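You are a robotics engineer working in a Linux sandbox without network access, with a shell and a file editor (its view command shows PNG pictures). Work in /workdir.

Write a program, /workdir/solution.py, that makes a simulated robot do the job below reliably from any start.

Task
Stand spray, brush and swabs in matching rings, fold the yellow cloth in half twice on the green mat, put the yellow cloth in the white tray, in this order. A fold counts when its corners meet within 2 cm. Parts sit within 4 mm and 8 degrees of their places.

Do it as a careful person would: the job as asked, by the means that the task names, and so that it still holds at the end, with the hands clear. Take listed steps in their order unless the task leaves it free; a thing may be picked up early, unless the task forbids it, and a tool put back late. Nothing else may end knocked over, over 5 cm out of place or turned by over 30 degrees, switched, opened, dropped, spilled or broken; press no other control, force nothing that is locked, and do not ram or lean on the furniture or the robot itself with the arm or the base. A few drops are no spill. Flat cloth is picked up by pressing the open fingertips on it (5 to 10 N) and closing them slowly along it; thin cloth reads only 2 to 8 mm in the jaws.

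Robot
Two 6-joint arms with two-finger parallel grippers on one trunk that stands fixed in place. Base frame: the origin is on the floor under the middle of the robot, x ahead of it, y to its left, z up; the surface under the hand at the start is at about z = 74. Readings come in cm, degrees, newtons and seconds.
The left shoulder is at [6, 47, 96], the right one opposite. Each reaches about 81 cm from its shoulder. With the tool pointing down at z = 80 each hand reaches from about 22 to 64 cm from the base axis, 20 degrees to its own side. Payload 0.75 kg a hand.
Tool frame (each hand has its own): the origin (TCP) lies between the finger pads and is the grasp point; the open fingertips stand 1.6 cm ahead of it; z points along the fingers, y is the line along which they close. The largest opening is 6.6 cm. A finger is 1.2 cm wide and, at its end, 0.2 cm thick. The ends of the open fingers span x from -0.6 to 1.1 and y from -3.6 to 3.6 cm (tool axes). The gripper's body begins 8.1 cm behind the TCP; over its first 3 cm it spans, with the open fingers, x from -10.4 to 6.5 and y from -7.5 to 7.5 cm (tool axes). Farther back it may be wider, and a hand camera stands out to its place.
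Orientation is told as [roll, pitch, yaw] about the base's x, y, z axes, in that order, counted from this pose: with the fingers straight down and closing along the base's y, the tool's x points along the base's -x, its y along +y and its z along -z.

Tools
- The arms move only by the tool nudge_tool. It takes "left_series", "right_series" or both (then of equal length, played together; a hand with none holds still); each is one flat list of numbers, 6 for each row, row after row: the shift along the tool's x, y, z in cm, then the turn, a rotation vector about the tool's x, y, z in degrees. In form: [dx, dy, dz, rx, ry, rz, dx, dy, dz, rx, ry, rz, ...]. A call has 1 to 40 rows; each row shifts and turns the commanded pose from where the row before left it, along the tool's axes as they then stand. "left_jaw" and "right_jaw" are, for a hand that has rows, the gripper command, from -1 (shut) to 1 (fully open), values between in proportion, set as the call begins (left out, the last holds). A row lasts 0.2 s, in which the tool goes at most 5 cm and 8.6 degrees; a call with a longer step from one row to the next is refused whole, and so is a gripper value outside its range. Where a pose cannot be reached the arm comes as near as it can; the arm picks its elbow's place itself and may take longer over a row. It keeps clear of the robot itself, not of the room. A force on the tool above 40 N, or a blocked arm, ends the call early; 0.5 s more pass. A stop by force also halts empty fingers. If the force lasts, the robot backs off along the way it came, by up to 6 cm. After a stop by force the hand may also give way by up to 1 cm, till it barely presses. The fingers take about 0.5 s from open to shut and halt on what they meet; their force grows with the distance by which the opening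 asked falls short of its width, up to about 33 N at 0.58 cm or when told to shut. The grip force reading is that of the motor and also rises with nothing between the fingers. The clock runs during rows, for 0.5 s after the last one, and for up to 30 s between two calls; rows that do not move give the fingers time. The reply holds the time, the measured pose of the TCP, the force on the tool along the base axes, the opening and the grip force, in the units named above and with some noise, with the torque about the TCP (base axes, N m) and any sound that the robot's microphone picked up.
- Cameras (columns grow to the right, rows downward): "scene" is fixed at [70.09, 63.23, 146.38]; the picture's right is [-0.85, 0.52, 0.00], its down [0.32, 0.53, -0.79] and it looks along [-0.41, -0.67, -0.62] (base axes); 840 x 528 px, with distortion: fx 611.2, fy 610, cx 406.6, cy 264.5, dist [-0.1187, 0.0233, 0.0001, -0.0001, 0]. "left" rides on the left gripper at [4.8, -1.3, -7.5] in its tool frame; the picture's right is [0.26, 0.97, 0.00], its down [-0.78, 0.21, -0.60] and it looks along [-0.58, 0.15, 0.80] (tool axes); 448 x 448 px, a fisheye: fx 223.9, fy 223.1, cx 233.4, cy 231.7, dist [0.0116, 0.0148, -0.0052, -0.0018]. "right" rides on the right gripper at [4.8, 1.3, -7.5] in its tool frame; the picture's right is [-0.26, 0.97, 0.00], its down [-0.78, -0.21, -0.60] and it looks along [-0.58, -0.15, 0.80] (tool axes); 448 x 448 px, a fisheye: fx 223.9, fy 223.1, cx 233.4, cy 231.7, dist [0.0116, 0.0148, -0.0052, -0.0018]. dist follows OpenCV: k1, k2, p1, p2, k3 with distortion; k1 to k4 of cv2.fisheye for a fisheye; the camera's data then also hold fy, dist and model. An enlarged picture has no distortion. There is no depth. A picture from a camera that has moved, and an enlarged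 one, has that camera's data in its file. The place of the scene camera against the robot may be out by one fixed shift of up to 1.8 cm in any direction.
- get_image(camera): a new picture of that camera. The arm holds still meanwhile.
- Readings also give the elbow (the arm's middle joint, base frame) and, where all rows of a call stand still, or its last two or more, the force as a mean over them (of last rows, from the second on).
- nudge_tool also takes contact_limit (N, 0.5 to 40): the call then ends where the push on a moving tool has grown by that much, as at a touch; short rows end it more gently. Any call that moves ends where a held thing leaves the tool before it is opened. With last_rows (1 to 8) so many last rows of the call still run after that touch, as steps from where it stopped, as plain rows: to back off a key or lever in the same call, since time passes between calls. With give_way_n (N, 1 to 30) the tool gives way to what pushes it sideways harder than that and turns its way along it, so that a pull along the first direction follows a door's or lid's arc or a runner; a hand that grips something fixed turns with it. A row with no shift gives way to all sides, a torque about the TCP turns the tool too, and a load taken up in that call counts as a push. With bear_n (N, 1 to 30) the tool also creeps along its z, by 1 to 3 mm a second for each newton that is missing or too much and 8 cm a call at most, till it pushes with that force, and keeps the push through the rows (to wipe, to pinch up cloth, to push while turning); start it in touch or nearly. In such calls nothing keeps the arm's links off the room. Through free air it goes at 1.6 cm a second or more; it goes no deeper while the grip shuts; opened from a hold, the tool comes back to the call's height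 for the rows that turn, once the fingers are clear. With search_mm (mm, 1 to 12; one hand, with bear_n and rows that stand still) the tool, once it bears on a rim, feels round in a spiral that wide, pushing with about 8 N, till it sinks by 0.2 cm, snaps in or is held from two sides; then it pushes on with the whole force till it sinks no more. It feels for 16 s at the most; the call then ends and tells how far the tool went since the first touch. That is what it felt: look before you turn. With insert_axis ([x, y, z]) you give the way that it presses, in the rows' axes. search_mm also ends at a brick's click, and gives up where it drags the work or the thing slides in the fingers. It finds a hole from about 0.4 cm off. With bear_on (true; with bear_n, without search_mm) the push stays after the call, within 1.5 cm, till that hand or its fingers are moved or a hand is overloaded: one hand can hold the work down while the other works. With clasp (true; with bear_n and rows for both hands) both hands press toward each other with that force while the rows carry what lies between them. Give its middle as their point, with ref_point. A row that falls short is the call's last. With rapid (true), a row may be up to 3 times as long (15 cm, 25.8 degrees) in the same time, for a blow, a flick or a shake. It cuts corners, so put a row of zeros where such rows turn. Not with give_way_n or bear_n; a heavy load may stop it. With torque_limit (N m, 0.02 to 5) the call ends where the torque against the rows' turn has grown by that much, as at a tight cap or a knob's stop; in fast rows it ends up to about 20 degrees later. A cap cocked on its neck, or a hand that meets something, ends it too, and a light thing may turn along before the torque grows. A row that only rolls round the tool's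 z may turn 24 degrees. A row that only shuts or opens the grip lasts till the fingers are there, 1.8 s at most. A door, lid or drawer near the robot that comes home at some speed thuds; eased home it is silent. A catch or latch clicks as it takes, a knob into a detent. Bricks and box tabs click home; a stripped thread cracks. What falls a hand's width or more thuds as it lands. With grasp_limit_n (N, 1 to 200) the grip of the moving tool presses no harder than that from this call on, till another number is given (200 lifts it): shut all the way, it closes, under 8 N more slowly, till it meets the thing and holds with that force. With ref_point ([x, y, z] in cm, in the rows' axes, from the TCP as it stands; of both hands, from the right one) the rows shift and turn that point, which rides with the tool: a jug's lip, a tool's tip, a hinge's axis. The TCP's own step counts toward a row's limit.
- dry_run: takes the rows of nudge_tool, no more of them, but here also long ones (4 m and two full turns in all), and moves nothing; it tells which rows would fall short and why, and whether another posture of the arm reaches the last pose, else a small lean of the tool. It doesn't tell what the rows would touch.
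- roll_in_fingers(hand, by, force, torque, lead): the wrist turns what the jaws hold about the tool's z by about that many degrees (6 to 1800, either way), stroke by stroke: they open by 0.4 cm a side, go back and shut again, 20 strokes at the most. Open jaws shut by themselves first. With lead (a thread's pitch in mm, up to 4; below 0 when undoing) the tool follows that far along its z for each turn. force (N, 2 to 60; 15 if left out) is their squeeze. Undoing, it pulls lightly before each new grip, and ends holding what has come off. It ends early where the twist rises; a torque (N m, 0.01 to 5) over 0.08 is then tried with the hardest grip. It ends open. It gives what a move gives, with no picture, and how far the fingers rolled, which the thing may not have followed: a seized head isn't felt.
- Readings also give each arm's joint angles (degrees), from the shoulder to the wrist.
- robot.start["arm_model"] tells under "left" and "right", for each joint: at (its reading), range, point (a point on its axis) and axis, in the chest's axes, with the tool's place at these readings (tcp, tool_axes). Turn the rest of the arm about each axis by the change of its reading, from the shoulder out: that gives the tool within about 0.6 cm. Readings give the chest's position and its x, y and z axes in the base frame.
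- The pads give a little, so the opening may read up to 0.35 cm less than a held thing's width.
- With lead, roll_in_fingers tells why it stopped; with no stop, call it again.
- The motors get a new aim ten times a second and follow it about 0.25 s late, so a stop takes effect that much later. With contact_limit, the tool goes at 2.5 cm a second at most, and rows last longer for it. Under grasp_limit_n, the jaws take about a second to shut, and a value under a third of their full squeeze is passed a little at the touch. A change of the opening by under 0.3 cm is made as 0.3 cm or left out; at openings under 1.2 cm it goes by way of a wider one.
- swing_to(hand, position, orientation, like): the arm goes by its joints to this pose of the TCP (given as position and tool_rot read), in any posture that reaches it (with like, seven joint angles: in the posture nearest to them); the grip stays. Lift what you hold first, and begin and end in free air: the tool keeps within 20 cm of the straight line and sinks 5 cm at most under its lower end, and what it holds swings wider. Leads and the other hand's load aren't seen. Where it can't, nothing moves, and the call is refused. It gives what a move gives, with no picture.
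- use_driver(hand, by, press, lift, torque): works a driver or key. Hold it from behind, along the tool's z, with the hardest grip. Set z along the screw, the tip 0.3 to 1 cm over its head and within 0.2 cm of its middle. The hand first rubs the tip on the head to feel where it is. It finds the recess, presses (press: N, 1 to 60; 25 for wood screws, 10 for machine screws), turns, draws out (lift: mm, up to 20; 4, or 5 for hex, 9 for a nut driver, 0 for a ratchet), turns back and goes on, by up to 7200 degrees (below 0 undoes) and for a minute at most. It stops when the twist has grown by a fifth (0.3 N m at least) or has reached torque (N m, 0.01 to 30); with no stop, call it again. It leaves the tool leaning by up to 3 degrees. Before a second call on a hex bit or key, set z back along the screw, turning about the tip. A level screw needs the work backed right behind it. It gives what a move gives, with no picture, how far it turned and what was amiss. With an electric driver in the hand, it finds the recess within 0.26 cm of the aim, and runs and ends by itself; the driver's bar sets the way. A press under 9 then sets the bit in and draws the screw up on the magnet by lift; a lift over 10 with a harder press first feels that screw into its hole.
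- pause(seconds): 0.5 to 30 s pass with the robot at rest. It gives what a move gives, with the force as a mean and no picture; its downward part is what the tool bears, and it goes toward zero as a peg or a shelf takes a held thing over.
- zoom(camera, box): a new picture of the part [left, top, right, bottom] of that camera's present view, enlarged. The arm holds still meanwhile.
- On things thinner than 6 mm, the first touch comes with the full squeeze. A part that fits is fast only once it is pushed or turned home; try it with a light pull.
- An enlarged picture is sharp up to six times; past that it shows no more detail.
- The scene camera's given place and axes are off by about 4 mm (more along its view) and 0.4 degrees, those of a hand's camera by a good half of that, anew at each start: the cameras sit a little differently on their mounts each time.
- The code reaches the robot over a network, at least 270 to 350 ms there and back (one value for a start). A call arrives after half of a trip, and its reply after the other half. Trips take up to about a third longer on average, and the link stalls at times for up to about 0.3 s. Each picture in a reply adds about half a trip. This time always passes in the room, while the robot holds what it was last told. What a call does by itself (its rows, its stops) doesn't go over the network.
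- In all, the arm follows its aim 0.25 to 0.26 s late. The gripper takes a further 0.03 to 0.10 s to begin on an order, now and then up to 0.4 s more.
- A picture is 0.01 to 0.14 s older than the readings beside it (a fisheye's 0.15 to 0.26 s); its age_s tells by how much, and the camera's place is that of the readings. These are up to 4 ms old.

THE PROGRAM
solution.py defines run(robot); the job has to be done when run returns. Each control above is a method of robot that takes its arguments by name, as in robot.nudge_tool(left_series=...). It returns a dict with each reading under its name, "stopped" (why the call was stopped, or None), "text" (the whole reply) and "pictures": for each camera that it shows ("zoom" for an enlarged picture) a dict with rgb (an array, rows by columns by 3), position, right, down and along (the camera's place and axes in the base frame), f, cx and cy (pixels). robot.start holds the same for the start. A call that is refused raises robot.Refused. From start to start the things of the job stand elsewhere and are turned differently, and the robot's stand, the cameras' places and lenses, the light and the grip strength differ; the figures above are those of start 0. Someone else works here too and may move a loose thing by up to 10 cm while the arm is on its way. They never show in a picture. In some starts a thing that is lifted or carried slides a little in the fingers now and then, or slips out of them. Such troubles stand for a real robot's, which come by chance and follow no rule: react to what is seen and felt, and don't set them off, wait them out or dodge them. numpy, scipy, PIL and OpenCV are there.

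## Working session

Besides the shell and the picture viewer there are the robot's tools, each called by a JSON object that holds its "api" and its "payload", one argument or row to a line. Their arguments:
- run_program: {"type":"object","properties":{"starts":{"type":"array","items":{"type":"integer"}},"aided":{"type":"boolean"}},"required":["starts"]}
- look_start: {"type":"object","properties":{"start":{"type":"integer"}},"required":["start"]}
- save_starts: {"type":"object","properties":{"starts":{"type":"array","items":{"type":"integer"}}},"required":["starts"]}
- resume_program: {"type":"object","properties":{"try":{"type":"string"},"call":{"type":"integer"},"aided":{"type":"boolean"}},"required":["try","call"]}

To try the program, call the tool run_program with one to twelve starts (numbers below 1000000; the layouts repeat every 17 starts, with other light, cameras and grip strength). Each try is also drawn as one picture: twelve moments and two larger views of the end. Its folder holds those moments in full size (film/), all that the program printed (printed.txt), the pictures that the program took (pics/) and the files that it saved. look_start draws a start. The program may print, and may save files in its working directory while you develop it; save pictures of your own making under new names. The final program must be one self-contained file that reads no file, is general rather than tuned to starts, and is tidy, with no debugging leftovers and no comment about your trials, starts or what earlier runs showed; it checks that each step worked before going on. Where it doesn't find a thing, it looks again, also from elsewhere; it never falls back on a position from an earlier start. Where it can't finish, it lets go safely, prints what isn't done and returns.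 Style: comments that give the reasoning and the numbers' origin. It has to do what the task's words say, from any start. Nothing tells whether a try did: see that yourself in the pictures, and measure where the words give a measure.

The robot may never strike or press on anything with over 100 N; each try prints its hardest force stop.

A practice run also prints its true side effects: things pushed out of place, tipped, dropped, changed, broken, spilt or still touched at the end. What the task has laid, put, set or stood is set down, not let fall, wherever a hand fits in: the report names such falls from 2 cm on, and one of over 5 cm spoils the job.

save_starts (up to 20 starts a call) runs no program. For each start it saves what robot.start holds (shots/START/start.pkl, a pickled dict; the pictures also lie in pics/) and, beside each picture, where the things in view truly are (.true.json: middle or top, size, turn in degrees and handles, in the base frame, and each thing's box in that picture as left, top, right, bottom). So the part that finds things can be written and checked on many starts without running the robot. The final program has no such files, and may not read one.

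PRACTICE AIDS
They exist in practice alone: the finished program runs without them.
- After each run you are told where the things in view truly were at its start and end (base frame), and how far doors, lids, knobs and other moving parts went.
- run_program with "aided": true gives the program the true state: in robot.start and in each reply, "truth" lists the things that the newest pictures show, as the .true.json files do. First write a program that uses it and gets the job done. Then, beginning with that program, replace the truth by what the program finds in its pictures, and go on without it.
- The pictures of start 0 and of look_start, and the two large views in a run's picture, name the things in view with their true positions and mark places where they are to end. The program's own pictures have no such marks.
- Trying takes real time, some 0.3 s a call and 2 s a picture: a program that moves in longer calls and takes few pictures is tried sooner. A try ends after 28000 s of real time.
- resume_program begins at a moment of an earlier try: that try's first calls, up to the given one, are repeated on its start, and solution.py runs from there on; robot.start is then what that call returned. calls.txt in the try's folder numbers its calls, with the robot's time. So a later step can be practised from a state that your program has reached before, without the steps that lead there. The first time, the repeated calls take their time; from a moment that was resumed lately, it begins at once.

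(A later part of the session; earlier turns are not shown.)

```bash
cd /workdir/src; cat h_fold.py z_main.py
```

```text
def CORNERS(rig, look=True):  # dbg
    if look and LOG.truth: rig.look()  # dbg
    return np.array(TRUE('yellow cloth')) if LOG.truth else np.zeros((4, 3))  # dbg
def STACK(rig, tag, a, look=True):  # dbg
    k = CORNERS(rig, look)[[0, 3, 2, 1]]; d = (k - k[0]) @ np.array([a, np.cross(a, UP), UP]).T  # dbg
    P(tag, 'a', d[1:, 0].round(1), 'b', d[1:, 1].round(1), 'z', d[2:, 2].round(1), 'max %.1f' % max(length(p - q) for p in k for q in k), 'c0', k[0]); return d  # dbg
# ---------------------------------------------------------------- folding the cloth and putting it away

HALF_CLOTH = 16.15   # the cloth is 32.3 cm square
MEET = 2.0           # the task's measure for the corners of a fold
NIP = 3.75           # fingers this far apart raise one ridge; from farther apart it may rise beside their middle
SWING_END = MAT_TOP + 3.3   # the tips' height at the end of the second fold: over the ridge that the first nip left


class Folder(Fingers):
    def see(self, layers):
        """The cloth's outline, from both hands' cameras and the scene camera, nearer or higher if need be."""
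        bench, rig = self.bench, self.rig
        for ahead, height in ((-5 if layers > 1 else -11, 20), (-14, 28), (2, 24)):
            bench.travel({hand: hand.within_reach((bench.mat.middle + [ahead, 15 * hand.side, height], tool_axes(0)))
                          for hand in rig.hands}, jaws={hand: 0 for hand in rig.hands}, step=4.0)
            views = [bench.locate(hand) for hand in rig.hands] + [rig.look()]
            outline = cloth_outline(views, bench.mat.middle, MAT_TOP + layers * LAYER)
            if outline is not None:
                LOG.keep('see', *views); P('SEE', layers, Sheet(outline).size, Sheet(outline).middle[:2], round(bearing(Sheet(outline).away), 1))  # dbg
                return Sheet(outline), views
        raise Trouble("the yellow cloth was not found")

    def watch(self, hand, corner):
        """Post a hand's camera over a far corner and a little outside it, from where the layers' edges show."""
        self.bench.travel({hand: hand.within_reach((corner + [5, 6 * hand.side, 16], tool_axes(0)))},
                          jaws={hand: 0}, step=4.0)
        return self.bench.locate(hand)

    # ---- The first fold. The far corners lie at the end of the arms' reach, so the cloth is taken by its
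    # middle line instead: it hangs in two equal halves, and is laid down toward the robot.

    def nip_stance(self, hand, corners, rim):
        """The stance across the middle of a side edge, as near to that edge as the things in the tray allow."""
        along = unit(corners[1] - corners[0])
        out = np.cross(UP, along) * hand.side
        middle = corners.mean(0) + along * 0.25   # the ridge rises this much nearer than the fingers' middle (measured)
        middle = middle + along * V['bias'][hand.side < 0]  # dbg
        for inset in np.arange(1.3, 5, 0.3):
            spot = middle + out * ((rim - middle) @ out - inset) - along * NIP / 2
            t = Touch(hand, at_height(spot, MAT_TOP + LAYER), along, -90 * hand.side)
            room = clearance(t.pose(t.middle(NIP), t.axes), NIP, self.bench.obstacles())
            if room > 1.3:
                break
        P('  stance', hand.name, round(inset, 1), round(room, 1), t.lean)  # dbg
        return t

    def nip(self, hands, sheet):
        """Nip the cloth at its side edges. Returns the touches; None if it doesn't lie where it was seen."""
        sides = [[0, 3] if hand.side > 0 else [1, 2] for hand in hands]
        rims = [sheet.rim(sheet.corners[side].mean(0), sheet.left * hand.side) for hand, side in zip(hands, sides)]
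        views = self.hover([self.nip_stance(hand, sheet.corners[side], rim)
                            for hand, side, rim in zip(hands, sides, rims)], NIP, 7.0, shut=True)
        touches = []
        for hand, side, rim, view in zip(hands, sides, rims, views):
            corners = [outermost(view, sheet.corners[k], sum(sheet.normals[k]), 2.0) for k in side]
            LOG.keep('hover1_' + hand.name, view)  # dbg
            rim = rim_in(view, rim, sheet.left * hand.side, 1.5)
            if rim is None or corners[0] is None or corners[1] is None:
                P('UNSEEN', hand.name, rim, corners)  # dbg
                return None
            touches.append(self.nip_stance(hand, np.array(corners), rim))
        self.press(touches, NIP, 8)   # the task's 5 to 10 N
        self.gather(touches, 8)
        self.lift(touches, 2.0)
        P('NIP', [t.hand.opening for t in touches])  # dbg
        return touches

    def take_by_the_middle(self):
        for _ in range(5):
            sheet, _ = self.see(1)
            touches = self.nip(self.rig.hands, sheet)
            if touches is None:
                continue
            for k in (0, 1, 0, 1):   # an empty hand tries again while the other keeps its hold
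                if not touches[k].holds:
                    touches[k], = self.nip([touches[k].hand], sheet) or [touches[k]]
            if all(t.holds for t in touches):
                return touches
            self.let_go(touches)
        raise Trouble("the cloth could not be picked up")

    def first_fold(self):
        mat = self.bench.mat
        touches = self.take_by_the_middle()
        away, left = heading(mat.yaw), heading(mat.yaw + 90)
        start = {t: t.point for t in touches}
        middle, span = sum(start.values()) / 2, level(start[touches[0]] - start[touches[1]])
        yaw = wrap(bearing(left) - bearing(span))
        # The spine goes 4.3 cm within the mat's near edge, and as far to the right as the mat allows, where
        # the right hand can follow all of it in the second fold.
        laid = mat.middle - away * 16.5 - left * np.clip(mat.middle[1] - 1, 0, 3) + UP * 0.6
        # Each half hangs 13.7 cm below the tips. Setting out 5 cm beyond that draws both halves out straight.
        hung = laid + away * (13.7 + 5.0) + UP * (13.7 + 2)

        def lifted(t, share):
            return at_height(start[t], start[t][2] + share * (hung - start[t])[2]), t.axes

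        def carried(t, share):
            rotation = turn(UP * yaw * share)
            point = middle + (hung - middle) * share + rotation @ span * t.hand.side / 2
            return at_height(point, hung[2]), rotation @ t.axes

        def lowered(t, share):
            point = hung + level(laid - hung) * share + UP * (laid - hung)[2] * share ** 1.4
            return point + left * length(span) / 2 * t.hand.side, turn(UP * yaw) @ t.axes

        self.follow(touches, lifted, np.linspace(0.2, 1, 5))
        self.follow(touches, carried, np.linspace(0.2, 1, 5), 1.5)
        self.follow(touches, lowered, np.linspace(0, 1, 13)[1:])
        P('LAID', [t.hand.opening for t in touches])  # dbg
        self.let_go(touches)

    def lips_apart(self, sheet, hand, view):
        """How far the corners at a hand's end lie apart across the first fold, and the outline's lip and spine there.

        The longer layer shows half of that; 3.5 cm from the end, where the outline is plain, it shows 0.4 of it.
        """
        out = sheet.left * hand.side
        point = sheet.middle + out * ((sheet.outline @ out).max() - 3.5 - sheet.middle @ out)
        rims = []
        for way in (sheet.away, -sheet.away):
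            seen = rim_in(view, sheet.rim(point, way), way, 1.5)
            rims.append(sheet.rim(point, way) if seen is None else seen)
        c = CORNERS(self.rig, False); k = 3 if hand.side > 0 else 2; P('  lips', hand.name, (np.array([sheet.away, sheet.left]) @ (c[k] - c[3 - k])).round(1), 'w', round((rims[0] - rims[1]) @ sheet.away, 1))  # dbg
        return ((rims[0] - rims[1]) @ sheet.away - HALF_CLOTH) / 0.4, *rims

    def square_up(self):
        """Check the first fold, and slide its top layer to rights where it is too long or too short."""
        for _ in range(5):
            sheet, views = self.see(2)
            ends = {hand: self.lips_apart(sheet, hand, view) for hand, view in zip(self.rig.hands, views)}
            hand = max(ends, key=lambda hand: ends[hand][0])
            apart, lip, spine = ends[hand]
            if apart < 1.4:   # a true fold measures up to 0.7
                return sheet
            close = self.rig.enlarge(hand, self.watch(hand, lip), [lip - sheet.away * 2], 6)
            LOG.image(close.rgb, 'lip')  # dbg
            # The cloth buckles ahead of a finger, so it is always drawn from the side that it is to go to.
            if top_falls_short(close, lip, sheet.away, sheet.left * hand.side):
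                spot, shift = lip - sheet.away * (apart + 2.0), sheet.away * apart
            else:
                spot, shift = spine + sheet.away * (apart + 3.0), -sheet.away * apart
            P('DRAG1', hand.name, round(shift @ sheet.away, 1))  # dbg
            self.drag(hand, at_height(spot, MAT_TOP + 2 * LAYER), shift)
        raise Trouble("the corners of the first fold don't meet")

    # ---- The second fold. The right hand takes the right end of the spine, where it gets both layers. It
    # turns that corner over along a diagonal, and then swings it round to the left end of the spine, so that
    # the crease rolls on to the middle line and the free corners follow, drawn out flat.

    def pinch(self, hand, find_rim, rim, out, depth, layers, roll, force):
        """Pinch all layers at a folded edge: one fingertip pins them, the other sweeps in over the mat.

        Returns the touch; None if the edge isn't where it was seen, or wasn't caught.
        """
        z = MAT_TOP + layers * LAYER * 0.8
        opening = (depth + 1.2) / np.cos(np.radians(roll))   # the outer tip lands 1.2 cm beside the cloth
        t = Touch(hand, at_height(rim - out * depth, z), out, 0, roll)
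        view, = self.hover([t], opening)
        seen = find_rim(view)
        LOG.keep('hover_' + hand.name, view); P('  rim', None if seen is None else (seen - rim)[:2])  # dbg
        if seen is None:
            return None
        t.spot = at_height(seen - out * depth, z)
        self.press([t], opening, force)
        self.sweep([t], opening, force)
        self.lift([t], 1.0)
        P('PINCHED', t.lean, hand.opening, 'd %.1f' % ((seen - t.spot) @ out))  # dbg
        return t if t.holds else None

    def second_fold(self):
        rig = self.rig
        for _ in range(4):
            sheet = self.square_up()
            a, b = sheet.left, sheet.away
            spine = sheet.rim(sheet.middle, -b)
            left_end, right_end = (spine + a * ((sheet.rim(spine + b * 4, way) - spine) @ a) for way in (a, -a))
            out = -unit(a + b)

            def corner(view):
                """Where the two edges cross, less the 0.5 cm by which the cloth is rounded off there."""
                side, near = rim_in(view, right_end + b * 3.5, -a, 1.5), rim_in(view, right_end + a * 3.5, -b, 1.5)
                return None if side is None or near is None else side + b * ((near - side) @ b) - out * 0.5

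            whole = self.watch(rig.left, sheet.corners[3])
            bottom = outermost(rig.enlarge(rig.left, whole, [sheet.corners[3]], 6), sheet.corners[3], a + b, 2.0)
            t = None if bottom is None else self.pinch(rig.right, corner, right_end - out * 0.5, out, 2.9, 2, 10, 7)
            if t:
                break
        else:
            raise Trouble("the cloth could not be gripped for the second fold")

        def top_offset():
            """Where the top corner lies from the bottom one; None if it doesn't show."""
            close = rig.enlarge(rig.left, whole, [bottom], 6.5)
            top = top_corner(close, bottom - a, a, b)
            LOG.keep('top', close, bottom=bottom); LOG.image(close.rgb, 'top'); STACK(rig, 'TOP', a); P('  top', None if top is None else np.round([(top - bottom) @ a, (top - bottom) @ b], 1))  # dbg
            return None if top is None else level(top - bottom)

        # The layer under the top one ends up 1.5 cm farther out, as it takes the inner way round the fold, and
        # the layer over the bottom one lies 0.8 cm farther in. Aiming the top corner short centres all four.
        aim = -a * V['aim']
        axes = self.swing(t, level(left_end + right_end) / 2, a, b)
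        for _ in range(4):
            offset = top_offset()
            if offset is None or (abs((offset - aim) @ a) < 0.3 and abs(offset @ b) < 0.45):
                break
            # The top half pivots at the crease's far end: what the corner lies too far away, a turn takes back.
            miss = offset - aim
            axes = turn(-UP * np.degrees(miss @ b / HALF_CLOTH)) @ axes
            goal = at_height(t.point - miss - a * (miss @ b), SWING_END)
            way = [goal]
            if miss @ a > 0.3:
                # Cloth can't be pushed: the top half is lifted off, carried back, and drawn on anew.
                way = [t.point - a * 2 + UP * 6, goal - a * 5 + UP * 5, goal - a * 2 + UP, goal - a * 0.3]
                P('  back')  # dbg
            rig.move({t.hand: [t.within_reach(point, axes) for point in way]}, step=0.5, hold=1)
        if not t.holds:
            raise Trouble("the cloth slipped out of the fingers in the second fold")
        rig.move({t.hand: [t.within_reach(at_height(t.point, MAT_TOP + 1.8), axes)]}, step=0.5)
        self.let_go([t])
        for _ in range(3):
            offset = top_offset()
            if offset is None:
                whole = self.watch(rig.left, bottom + a * 2 + b * 3)
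            elif length(offset) > MEET:
                P('DRAG2')  # dbg
                self.bench.travel({rig.right: self.bench.parked(rig.right)}, step=4.0)
                self.drag(rig.left, at_height(bottom + offset - (a + b) * 3.5, MAT_TOP + 4 * LAYER), aim - offset)
                whole = self.watch(rig.left, sheet.corners[3])
            else:
                P('FOLD2')  # dbg
                return
        raise Trouble("the corners of the second fold were not seen to meet")

    def swing(self, t, hinge, a, b):
        """Turn the gripped corner over and swing it round the middle of the spine. Returns the hand's last axes."""
        grip, low, high = level(t.spot), t.point[2], MAT_TOP + 2.3   # the tips keep the pinched corner over the cloth

        def image(angle):
            """The grip mirrored in a crease at an angle to the middle line, with slack at first and a pull at last."""
            normal = turn(-UP * angle) @ a
            return grip + normal * (2 * (hinge - grip) @ normal + np.interp(angle, [0, 45], [0.8, -1.0]))

        def over(t, x):
            share = (1 - np.cos(np.pi * x)) / 2
            height = low + (high - low) * share + 6 * np.sin(np.pi * x)
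            return grip + (image(45) - grip) * share + UP * height, t.rolled(t.roll * (1 - share))

        def swung(t, angle):
            height = high + (SWING_END - high) * smooth_step((20 - angle) / 14)
            return image(angle) + UP * height, turn(UP * (90 - 2 * angle)) @ t.rolled(0)

        # It stops 3 degrees early: cloth can be drawn on to its place, but not pushed back.
        self.follow([t], over, np.linspace(0.05, 1, 20))
        self.follow([t], swung, np.linspace(43, 3, 20))
        return swung(t, 3)[1]

    # ---- Into the tray. A folded cloth that hangs falls open, so it is drawn by its last fold, which holds
    # all four layers: along the mat, over the tray's wall and down into the well.

    def put_in_tray(self):
        bench, rig, hand = self.bench, self.rig, self.rig.right
        for _ in range(4):
            sheet, _ = self.see(4)
            bench.travel({rig.left: bench.parked(rig.left)}, step=4.0)
            bench.find_tray()
            out, extent = -sheet.left, sheet.outline @ sheet.away
            rim = sheet.rim(sheet.middle + sheet.away * ((extent.max() + extent.min()) / 2 - sheet.middle @ sheet.away), out)
            # A steep roll gets the outer finger under the stack, so that no layer is drawn in more than the others.
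            t = self.pinch(hand, lambda view: rim_in(view, rim, out, 2.0), rim, out, 1.3, 4, 40, 4)
            if t:
                break
        else:
            raise Trouble("the folded cloth could not be gripped")
        STACK(rig, 'GRIPPED', -out)  # dbg
        if V['look']: sv = rig.look(); hv = rig.look(hand); LOG.keep('gripped', sv, hv, foot=bench.tray.foot, yaw=bench.tray.yaw)  # dbg
        self.draw_in(t)
        self.let_go([t])
        STACK(rig, 'TRAY', heading(bench.tray.yaw + 90))  # dbg
        if LOG.truth: P('well', (np.array(LOG.truth['yellow cloth']['centre']) - bench.tray.well)[:2], 'top', LOG.truth['yellow cloth']['top_z'], 'tray moved', (np.array(TRUE('white tray')[0]) - bench.tray.middle)[:2])  # dbg
        self.check_in_tray()

    def draw_in(self, t):
        tray = self.bench.tray
        onward = heading(tray.yaw - 90)
        end = at_height(tray.well + onward * 6.3, TRAY_FLOOR + 1.0)   # half the folded cloth, less what is gripped
        # The cloth trails its grip like a cart whose axle lies 11 cm behind. That point is led along a smooth
        # curve, which ends square to the well; the hand keeps ahead of it along the tangent.
        trail, landing = 11, 5
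        first, last = level(t.spot - t.out * trail), level(end - onward * (trail + landing))
        third = length(last - first) / 3
        knots = np.array([first, first + t.out * third, last - onward * third, last])

        def axes(way, share):
            """The roll goes over to -12 degrees, which keeps the outer finger off the tray's far wall."""
            roll = t.roll * (1 - share) + V['roll'] * share
            return (turn(UP * wrap(bearing(way) - bearing(t.out))) @ turn(np.cross(UP, t.out) * roll)
                    @ tool_axes(t.yaw, t.lean * (1 - share)))

        def drawn(t, x):
            weights = np.array([(1 - x) ** 2, 2 * x * (1 - x), x * x])
            way = unit(weights @ np.diff(knots, axis=0))
            point = weights @ (knots[:3] + x * np.diff(knots, axis=0))
            return at_height(point + way * trail, MAT_TOP + 3 + 4 * smooth_step(x / 0.6)), axes(way, x)

        def landed(t, x):
            return end - onward * landing * (1 - x) + UP * (MAT_TOP + 7 - end[2]) * (1 - x ** 1.4), axes(onward, 1)

        self.follow([t], drawn, np.linspace(0, 1, 21), 1.0)
        self.follow([t], landed, np.linspace(0.2, 1, 5), 1.0)

    def check_in_tray(self):
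        bench, rig, hand = self.bench, self.rig, self.rig.right
        a, b = heading(bench.tray.yaw + 90), heading(bench.tray.yaw)
        corner = at_height(bench.tray.well + (a + b) * 8, TRAY_FLOOR + 0.5)
        bench.travel({hand: hand.within_reach((at_height(corner + b * 2 - a * 3, TABLE + 20), tool_axes(0)))}, jaws={hand: 0})
        view = bench.locate(hand)
        close = rig.enlarge(hand, view, [corner - a - b], 6)
        LOG.image(close.rgb, 'TRAY'); LOG.keep('TRAY', view, close, rig.look(), guess=corner, well=bench.tray.well)  # dbg
        top = top_corner(close, corner, a, b)
        rims = [None if top is None else rim_in(close, top - other * 1.5 + out * 1.5, out, 2.5) for out, other in ((a, b), (b, a))]
        gaps = [0 if rim is None else (rim - top) @ out for rim, out in zip(rims, (a, b))]
        P('  gaps', top is not None, np.round(gaps, 1))  # dbg


V = dict(bias=(0, 0), look=0, aim=1.5, roll=(-12, 0)[START % 2])  # dbg
# ---------------------------------------------------------------- the job

def run(robot):
    robot = LOG.wrap(robot)  # dbg
    bench = Bench(robot)
    folder = Folder(bench)
    steps = [(f"stand the {item.name} in its ring", Stander(bench, item).run) for item in ITEMS]
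    steps += [("fold the cloth in half", folder.first_fold), ("fold it in half again", folder.second_fold),
              ("put it in the tray", folder.put_in_tray)]
    try:
        bench.survey()
        bench.travel({bench.left: bench.parked(bench.left)}, step=4.5)
        while steps:
            steps[0][1]()
            steps.pop(0)
    except (Trouble, robot.Refused) as trouble:
        print(f"Stopped: {trouble}. Not done: {'; '.join(name for name, _ in steps)}.")
        P('Trouble', trouble)  # dbg
    except Exception:  # dbg
        import traceback; P('Error', traceback.format_exc()[-900:].replace('\n', ' '))  # dbg
    LOG.save()  # dbg
```

```bash
cd /workdir/src; cat g_cloth.py e_bench.py
```

```text
# ---------------------------------------------------------------- seeing the cloth

LAYER = 0.2   # the cloth's thickness


def level(vector):
    return at_height(vector, 0)


def is_cloth(view, points):
    """Red against blue tells the cloth (0.28 and more) from mat and tray (under 0.05), also in the shade."""
    red, _, blue = np.moveaxis(view.colours(points), -1, 0)
    return (red - blue) / (red + blue + 20) > 0.13


def cloth_outline(views, middle, z):
    """The outline of what is yellow in some view and green in none; None if that is no more than a scrap."""
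    step, half = 0.2, 36
    grid = table_grid(middle, half, step) + UP * (z - TABLE)
    yellow, green = np.zeros((2, len(grid)), bool)
    for view in views:
        colours, shown = view.colours(grid), view.shows(grid)
        yellow |= is_yellow(colours) & shown
        green |= is_green(colours) & shown
    side = round(len(grid) ** 0.5)
    area = (yellow & ~green).reshape(side, side).astype(np.uint8)
    # The rim of the wooden top beside the table may pass for yellow, but only in strips under 2 cm wide.
    area &= cv2.dilate(cv2.morphologyEx(area, cv2.MORPH_OPEN, np.ones((11, 11))), np.ones((7, 7)))
    area = cv2.morphologyEx(area, cv2.MORPH_OPEN, np.ones((3, 3)))
    LOG.image(np.dstack([area * 255, yellow.reshape(side, side) * np.uint8(255), green.reshape(side, side) * np.uint8(100)]).transpose(1, 0, 2)[::-1, ::-1].copy(), 'map')  # dbg
    contours = cv2.findContours(area, cv2.RETR_EXTERNAL, cv2.CHAIN_APPROX_NONE)[0]
    contour = max(contours, key=cv2.contourArea, default=None)
    if contour is None or cv2.contourArea(contour) * step ** 2 < 80:
        return None
    return grid.reshape(side, side, 3)[contour[:, 0, 1], contour[:, 0, 0]]


class Sheet:
    """The cloth as it lies, open or folded: a four-sided figure.

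    Its corners are counted from the near left one: near left, near right, far right, far left.
    """

    def __init__(self, outline):
        self.outline = outline
        yaw = (cv2.minAreaRect(outline[:, :2].astype(np.float32))[2] + 45) % 90 - 45
        self.away, self.left = heading(yaw), heading(yaw + 90)
        self.normals = [(a * self.away, b * self.left) for a, b in ((-1, 1), (-1, -1), (1, -1), (1, 1))]
        self.corners = np.array([outline[np.argmax(outline @ (a + b))] for a, b in self.normals])
        self.middle = self.corners.mean(0)
        self.size = np.array([np.ptp(outline @ self.away), np.ptp(outline @ self.left)])

    def rim(self, point, out):
        """Where the outline is crossed, going out from a point."""
        offsets = self.outline - point
        beside = np.abs(offsets @ np.cross(UP, out))
        return point + out * (offsets @ out)[beside < beside.min() + 0.8].max()


def rim_in(view, guess, out, reach):
    """Where the cloth's outline crosses the line through a guess; None if it doesn't show there."""
    steps = np.arange(-reach, reach, 0.05)
    lines = guess + np.linspace(-1.5, 1.5, 13)[:, None, None] * np.cross(UP, out) + steps[:, None] * out
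    ends = np.argmin(is_cloth(view, lines), 1)
    seen = (ends > 0) & view.shows(lines[np.arange(len(ends)), ends] + 0.2 * out)
    return guess + out * np.median(steps[ends[seen]]) if seen.sum() > 2 else None


def outermost(view, guess, out, reach):
    """The point of the cloth near a guess that lies farthest in a direction; None if its end doesn't show."""
    points = table_grid(guess, reach, 0.05) + UP * (guess[2] - TABLE)
    side = round(len(points) ** 0.5)
    cloth = cv2.morphologyEx(is_cloth(view, points).reshape(side, side).astype(np.uint8), cv2.MORPH_OPEN, np.ones((4, 4)))
    if not cloth.any():
        return None
    # The floor beyond the table's edge is reddish too: only the patch that lies farthest inward is the cloth.
    patches = cv2.connectedComponents(cloth)[1].ravel()
    points = points[patches == patches[np.argmin(np.where(patches, points @ out, np.inf))]]
    point = points[np.argmax(points @ out)]
    return point if np.abs(point - guess).max() < reach - 0.15 and view.shows(point + 0.2 * unit(out)) else None


def edge_marks(view, guess, out, along):
    """A map round a guess, and on it marks over 0 where an edge that faces `out` runs for 2.5 cm up to the point.

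    An edge on the layer under it shows as a thin shadow, 5 % darker or more; the nap varies by 2 %.
    """
    steps = np.arange(-7.5, 5, 0.05)
    grid = guess + steps[:, None, None] * out + steps[:, None] * along
    light = np.log(view.colours(grid)[..., :2].sum(-1) + 20)
    cloth = is_cloth(view, grid) & view.shows(grid) & view.shows(grid + 0.5 * (out + along))
    before, earlier = np.roll(light, 4, 0), np.roll(light, 8, 0)
    fall = np.clip(before - light - np.maximum(earlier - before, 0), -0.03, 0.05) * np.roll(cloth, 4, 0)
    # Lines of 50 steps, at slants of up to 16 degrees.
    lines = [cv2.line(np.zeros((31, 51), np.float32), (48, 15), (0, 15 + rise), 1) for rise in range(-14, 15)]
    marks = np.max([cv2.filter2D(fall.astype(np.float32), -1, line / line.sum(), anchor=(50, 15)) for line in lines], 0)
    marks[:10] = marks[:, :50] = 0   # here the rolls and the lines leave the map
    return grid, marks - 0.028


def top_corner(view, guess, a, b):
    """The corner of the top layer, where edges that face a and b meet within 5 cm of a guess; or None.

    The top layer hides all that lies within its corner, so of all corners it is the innermost.
    """
    grid, marks = edge_marks(view, guess, a, b)
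    marks = np.minimum(marks, edge_marks(view, guess, b, a)[1].T)
    count, labels = cv2.connectedComponents((marks > 0).astype(np.uint8))
    corners = [np.average(grid[labels == k], 0, marks[labels == k]) for k in range(1, count)]
    return min(corners, key=lambda corner: corner @ (a + b), default=None)


def top_falls_short(view, rim, out, along):
    """Whether the top layer's edge shows more than 1.2 cm within the outline."""
    grid, marks = edge_marks(view, rim, out, along)
    offsets = grid - rim
    P('  short', marks[(offsets @ out < -1.2) & (np.abs(offsets @ along) < 0.1)].max().round(3))  # dbg
    return marks[(offsets @ out < -1.2) & (np.abs(offsets @ along) < 0.1)].max() > 0


# ---------------------------------------------------------------- touching the cloth

def smooth_step(x):
    x = np.clip(x, 0, 1)
    return x * x * (3 - 2 * x)


class Touch:
    """A hand's stance on the cloth: one fingertip on `spot`, the other toward `out` from it.

    A positive roll lowers the outer fingertip. Of the two yaws that close along `out`, the nearer to `yaw`
    is taken. Both tips must touch, so the tool may lean only in the plane of its pads: by the first of
    `leans`, away from its shoulder, that the arm can take.
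    """

    def __init__(self, hand, spot, out, yaw, roll=0.0, leans=range(0, 41, 2)):
        self.hand, self.spot, self.out, self.roll = hand, spot, out, roll
        self.yaw = min((bearing(out) + 90, bearing(out) - 90), key=lambda choice: abs(wrap(choice - yaw)))
        outward = 1 if abs(wrap(self.yaw - bearing(spot - hand.shoulder))) < 90 else -1
        for self.lean in outward * np.r_[leans, leans[0]]:
            self.axes = self.rolled(roll)
            self.tip = np.array([np.clip(0.06 * self.lean, -0.6, 0.6), 0, TIP])   # leaning, a tip stands on its corner
            # The soft joints make 8 N from a command about 4 cm under the surface, so that must be in reach too.
            if all(hand.reaches(self.pose(spot + UP * height, self.axes)) for height in (-4.5, 5)):
                break

    def rolled(self, roll):
        return turn(np.cross(UP, self.out) * roll) @ tool_axes(self.yaw, self.lean)

    def pose(self, point, axes):
        return point - axes @ self.tip, axes

    def within_reach(self, point, axes):
        return self.hand.within_reach(self.pose(point, axes), self.tip)

    def middle(self, opening):
        """Where the middle between the tips belongs at an opening: the inner one on its spot, neither in the mat."""
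        rise, run = opening * np.sin(np.radians(self.roll)), opening * np.cos(np.radians(self.roll))
        return at_height(self.spot + self.out * run / 2, max(self.spot[2], MAT_TOP + rise) - rise / 2)

    @property
    def point(self):
        """The middle between the fingertips."""
        return self.hand.pose[0] + self.hand.pose[1] @ self.tip

    @property
    def holds(self):
        """Cloth in the jaws reads 0.17 or more, empty jaws read 0."""
        return self.hand.opening > 0.12


def hands_of(touches):
    return [touch.hand for touch in touches]


def jaws_of(touches, opening):
    return {touch.hand: opening for touch in touches}


def bearing_down(touches, force):
    """The options of a call that presses straight down, however the tools lean."""
    return {"bear_n": force, "insert_axis": unit(sum(-UP @ t.hand.pose[1] for t in touches)).round(3).tolist()}


class Fingers:
    """The small movements of which all work on the cloth is made, for one hand or for both at once."""

    def __init__(self, bench):
        self.bench, self.rig = bench, bench.rig

    def hover(self, touches, opening, height=4.5, shut=False):
        """Bring hands over their spots, and let their cameras tell where they truly are."""
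        self.bench.travel({t.hand: t.pose(t.middle(opening) + UP * height, t.axes) for t in touches},
                          jaws=jaws_of(touches, 0 if shut else opening))
        return [self.bench.locate(t.hand) for t in touches]

    def press(self, touches, opening, force):
        """Set the fingertips down. Where they stop tells the hand's height better than its camera did."""
        self.rig.move({t.hand: [t.pose(t.middle(opening) + UP * height, t.axes) for height in (2.5, -0.2)]
                       for t in touches}, step=0.6, pressing=True, jaws=jaws_of(touches, opening))
        self.rig.stay(hands_of(touches), 7, **bearing_down(touches, force))
        for t in touches:
            miss = t.point - t.middle(opening)
            P('  touch', t.hand.name, t.lean, miss, LOG.calls[-1][t.hand.name]['F'])  # dbg
            if abs(miss[2]) < 1.2:   # farther off, it isn't the flat cloth that has stopped them
                t.hand.correct(-UP * (miss[2] + 0.07), np.eye(3))   # the cloth gives a little
            t.spot = t.spot + level(miss)

    def gather(self, touches, force):
        """Shut slowly while pressing, so that the cloth rises between the fingers."""
        for _ in range(3):   # the call may end early, when the ridge gives way in the jaws
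            if not self.rig.stay(hands_of(touches), 14, jaws=jaws_of(touches, 0), grasp_limit_n=7.9,
                                 **bearing_down(touches, force)):
                break
        self.rig.stay(hands_of(touches), 3, jaws=jaws_of(touches, 0), grasp_limit_n=200)

    def sweep(self, touches, opening, force):
        """Shut by small steps while the hands follow, so that the inner fingers stay put."""
        for step in [*np.arange(opening - 0.7, 1.15, -0.7), 0]:   # the gripper takes no finer steps under 1.2
            self.rig.push({t.hand: at_height(t.middle(step) - t.point, (t.middle(step) - t.middle(opening))[2])
                           for t in touches}, 2, jaws=jaws_of(touches, step), grasp_limit_n=200,
                          **bearing_down(touches, force))
            opening = step
        self.rig.stay(hands_of(touches), 3, jaws=jaws_of(touches, 0))

    def drag(self, hand, spot, shift):
        """Slide the top layer with shut fingers; the pads take it along, and the layers under it stay."""
        radial = bearing(spot - hand.shoulder)
        for lean in range(0, 41, 5):
            t = Touch(hand, spot, heading(radial + 90), radial, leans=range(lean, 45, 2))
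            if min(clearance(t.pose(point, t.axes), 0, self.bench.obstacles()) for point in (spot, spot + shift)) > 2:
                break
        self.hover([t], 0)
        self.press([t], 0, 4)
        goal = t.point + shift
        for _ in range(3):   # friction keeps the hand up to 0.5 cm behind its command
            rest = level(goal - t.point)
            if rest @ unit(shift) < 0.2:
                break
            self.rig.push({hand: rest}, int(length(rest) / 0.5) + 1, **bearing_down([t], 4))
        t.spot = t.point
        self.lift([t], 3)

    def lift(self, touches, height):
        """Pressing has crept the command down by an unknown length, so it is taken back until the tips rise."""
        for _ in range(5):
            for t in touches:
                t.hand.goal = t.hand.read
            self.rig.move({t.hand: [raised(t.hand.pose, max(height, 1.0))] for t in touches}, step=1.0)
            touches = [t for t in touches if t.point[2] < t.spot[2] + height / 3]
            if not touches:
                break

    def follow(self, touches, place, shares, step=1.2):
        """Lead the fingertips along place(touch, share) = (point, axes)."""
        return self.rig.move({t.hand: [t.within_reach(*place(t, share)) for share in shares] for t in touches},
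                             step=step, hold=1)

    def shift(self, touches, offset, step=1.0, **options):
        self.rig.move({t.hand: [t.within_reach(t.point + offset, t.hand.pose[1])] for t in touches}, step=step, **options)

    def let_go(self, touches):
        self.rig.stay(hands_of(touches), 3, jaws=jaws_of(touches, 2.5))
        self.shift(touches, UP * 6)


# ---------------------------------------------------------------- what is known of the bench

TRAVEL = TABLE + 16.5   # at this height of the TCP the whole hand clears the standing spray
GOOD_FIT = 0.55         # a right fit has 0.7 and more of its outline on edges, a wrong one under 0.5


class Bench:
    """Where the mat, the tray and the loose items were last seen, and the ways to look for them."""

    def __init__(self, robot):
        self.rig = Rig(robot)
        self.left, self.right = self.rig.hands
        self.mat = self.tray = None
        self.places = {}     # (foot, axis) of each item that isn't in its ring
        self.filled = []     # the items that are

    def locate(self, hand, spread=(0.4, 1.5)):
        """Correct a hand's pose by what its camera sees of the mat; returns the corrected view."""
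        view = self.rig.look(hand)
        about = hand.pose[0]
        shift, rotation, count = register(view, self.mat, about, spread)
        P('locate', hand.name, shift, turn_vector(rotation), count)  # dbg
        if count < 60:
            return view
        hand.correct(shift, rotation)
        return view.moved(shift, rotation, about)

    def survey(self):
        """Find the mat, and calibrate all three cameras on it."""
        scene = self.rig.look()
        self.mat = find_mat(scene)
        if self.mat is None:
            # The arms may hide it: with the hands apart, any of the cameras will do.
            self.rig.move({hand: [(np.array([32, 22 * hand.side, TABLE + 30]), tool_axes(0))] for hand in self.rig.hands})
            scene = self.rig.look()
            self.mat = find_mat(scene) or find_mat(self.rig.look(self.left)) or find_mat(self.rig.look(self.right))
        if self.mat is None:
            raise Trouble("the green mat was not found")
        self.rig.move({hand: [(self.mat.middle + [-10, 13 * hand.side, 18], tool_axes(0))] for hand in self.rig.hands},
                      step=4.5, hold=1)
        for hand in self.rig.hands:
            self.locate(hand, (2.0, 5.0))
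        # The arms know the base frame better than the scene camera does, so the mat is placed by them.
        common = at_height((self.left.shift + self.right.shift) / 2, 0)
        self.mat = Mat(self.mat.middle - common, self.mat.yaw)
        for hand in self.rig.hands:
            hand.correct(-common, np.eye(3))
        self.rig.scene_error = register(scene, self.mat, scene.eye, (2.0, 0.5))[:2]
        P('mat', self.mat.middle, self.mat.yaw, self.left.shift, self.right.shift)  # dbg

    def parked(self, hand):
        """A pose beside the mat's near corner, out of the other hand's way."""
        return self.mat.middle + [-15, 28 * hand.side, 22], tool_axes(0)

    def travel(self, poses, **options):
        """Take hands to poses by way of the travelling height."""
        def path(hand, goal):
            start, end = (hand.within_reach((at_height(pose[0], max(pose[0][2], TRAVEL)), pose[1]))
                          for pose in (hand.pose, goal))
            point, axes = blend(start, end, 0.5)
            # The shorter way round may lead through the end of the last joint; then take the other.
            twists = [wrap(bearing(pose[1][:, 1]) - 90 - bearing(pose[0] - hand.shoulder))
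                      for pose in (start, (point, axes), end)]
            if abs(twists[1] - (twists[0] + twists[2]) / 2) > 90:
                axes = axes @ turn(UP * 180)
            return [start, (point, axes), end, goal]

        return self.rig.move({hand: path(hand, goal) for hand, goal in poses.items()}, hold=1, **options)

    def overview(self, spot):
        """Views of a spot from the right hand, above and in front of it, and from the scene camera."""
        hand = self.right
        yaw = bearing(spot - hand.shoulder)
        self.travel({hand: (at_height(spot, TABLE + 19) - heading(yaw) * 9, tool_axes(yaw, 25))},
                    jaws={hand: FULL_OPENING}, step=4.0)
        return [self.locate(hand), self.rig.look()]

    def overviews(self, spot):
        """One overview after another: first of a spot, then of the places round it."""
        for offset in ((0, 0), (4, 13), (4, -13), (-14, 8), (-14, -14), (0, 0)):
            yield self.overview(spot + np.r_[offset, 0])

    def work_area(self):
        """The table as far as the right hand reaches."""
        grid = table_grid(self.right.shoulder, 80, 0.4)
        return grid[(length(grid - at_height(self.right.shoulder, TABLE)) < 80) & (grid[:, 0] > 20)]

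    def find_tray(self):
        if not any(self.see_tray(views) for views in self.overviews(self.beyond_tray())):
            raise Trouble("the white tray was not found")

    def see_tray(self, views):
        """Follow the tray in the first view, the right hand's, or else look for it anew in all.

        Tells whether it was seen. If so, the hand's pose and that view are corrected by it.
        """
        about, fits = self.right.pose[0], []
        for anew in (False, True):
            guess = find_tray(views, self.work_area(), self.filled) if anew else self.tray
            if guess is not None:
                fits.append(guess.fitted(views[0], about))
                P('tray', anew, fits[-1][0].foot[:2], round(fits[-1][0].yaw, 1), round(fits[-1][3], 2), 'hand', fits[-1][1][2].round(2), turn_vector(fits[-1][2])[:2].round(1), TRUE('white tray'))  # dbg
                if fits[-1][-1] > 0.75:
                    break
        tray, shift, rotation, fit = max(fits, key=lambda fitted: fitted[-1], default=(None, None, None, 0))
        if fit > GOOD_FIT:
            self.tray, views[0] = tray, views[0].moved(shift, rotation, about)
            self.right.correct(shift, rotation)
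        return fit > GOOD_FIT

    def beyond_tray(self):
        """The spot from which the rings and the things behind them show in one picture."""
        self.tray = self.tray or find_tray([self.rig.look()], self.work_area(), self.filled)
        if self.tray is None:
            return self.mat.middle + [8, -MAT_SIZE * 0.8, 0]   # the right arm's own part of the table
        return self.tray.foot + heading(self.tray.yaw) * 8

    def see_items(self, views):
        """Note which items stand in their rings and where the others are; those not seen are forgotten."""
        grid = self.work_area()
        grid = grid[~self.tray.holds(grid, 0.5) & (length(grid - self.tray.foot) < 40)]
        self.places = {}
        for item in ITEMS:
            if item in self.filled:
                continue
            foot, mark = find_standing(views, item, grid)
            if mark > 0.3:
                foot, _, fit = fit_item(views[:1], item, foot, UP, (1, 1, 0.3), 0.1, 0.8)
                P('found', item.name, foot, round(mark, 2), round(fit, 2), TRUE(NAMES[item.name]))  # dbg
                if fit > GOOD_FIT:
                    self.places[item] = foot, UP

    def obstacles(self, but=None):
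        return np.concatenate([self.tray.surface()] + [item.surface(*place) for item, place in self.places.items()
                                                       if item is not but])
```

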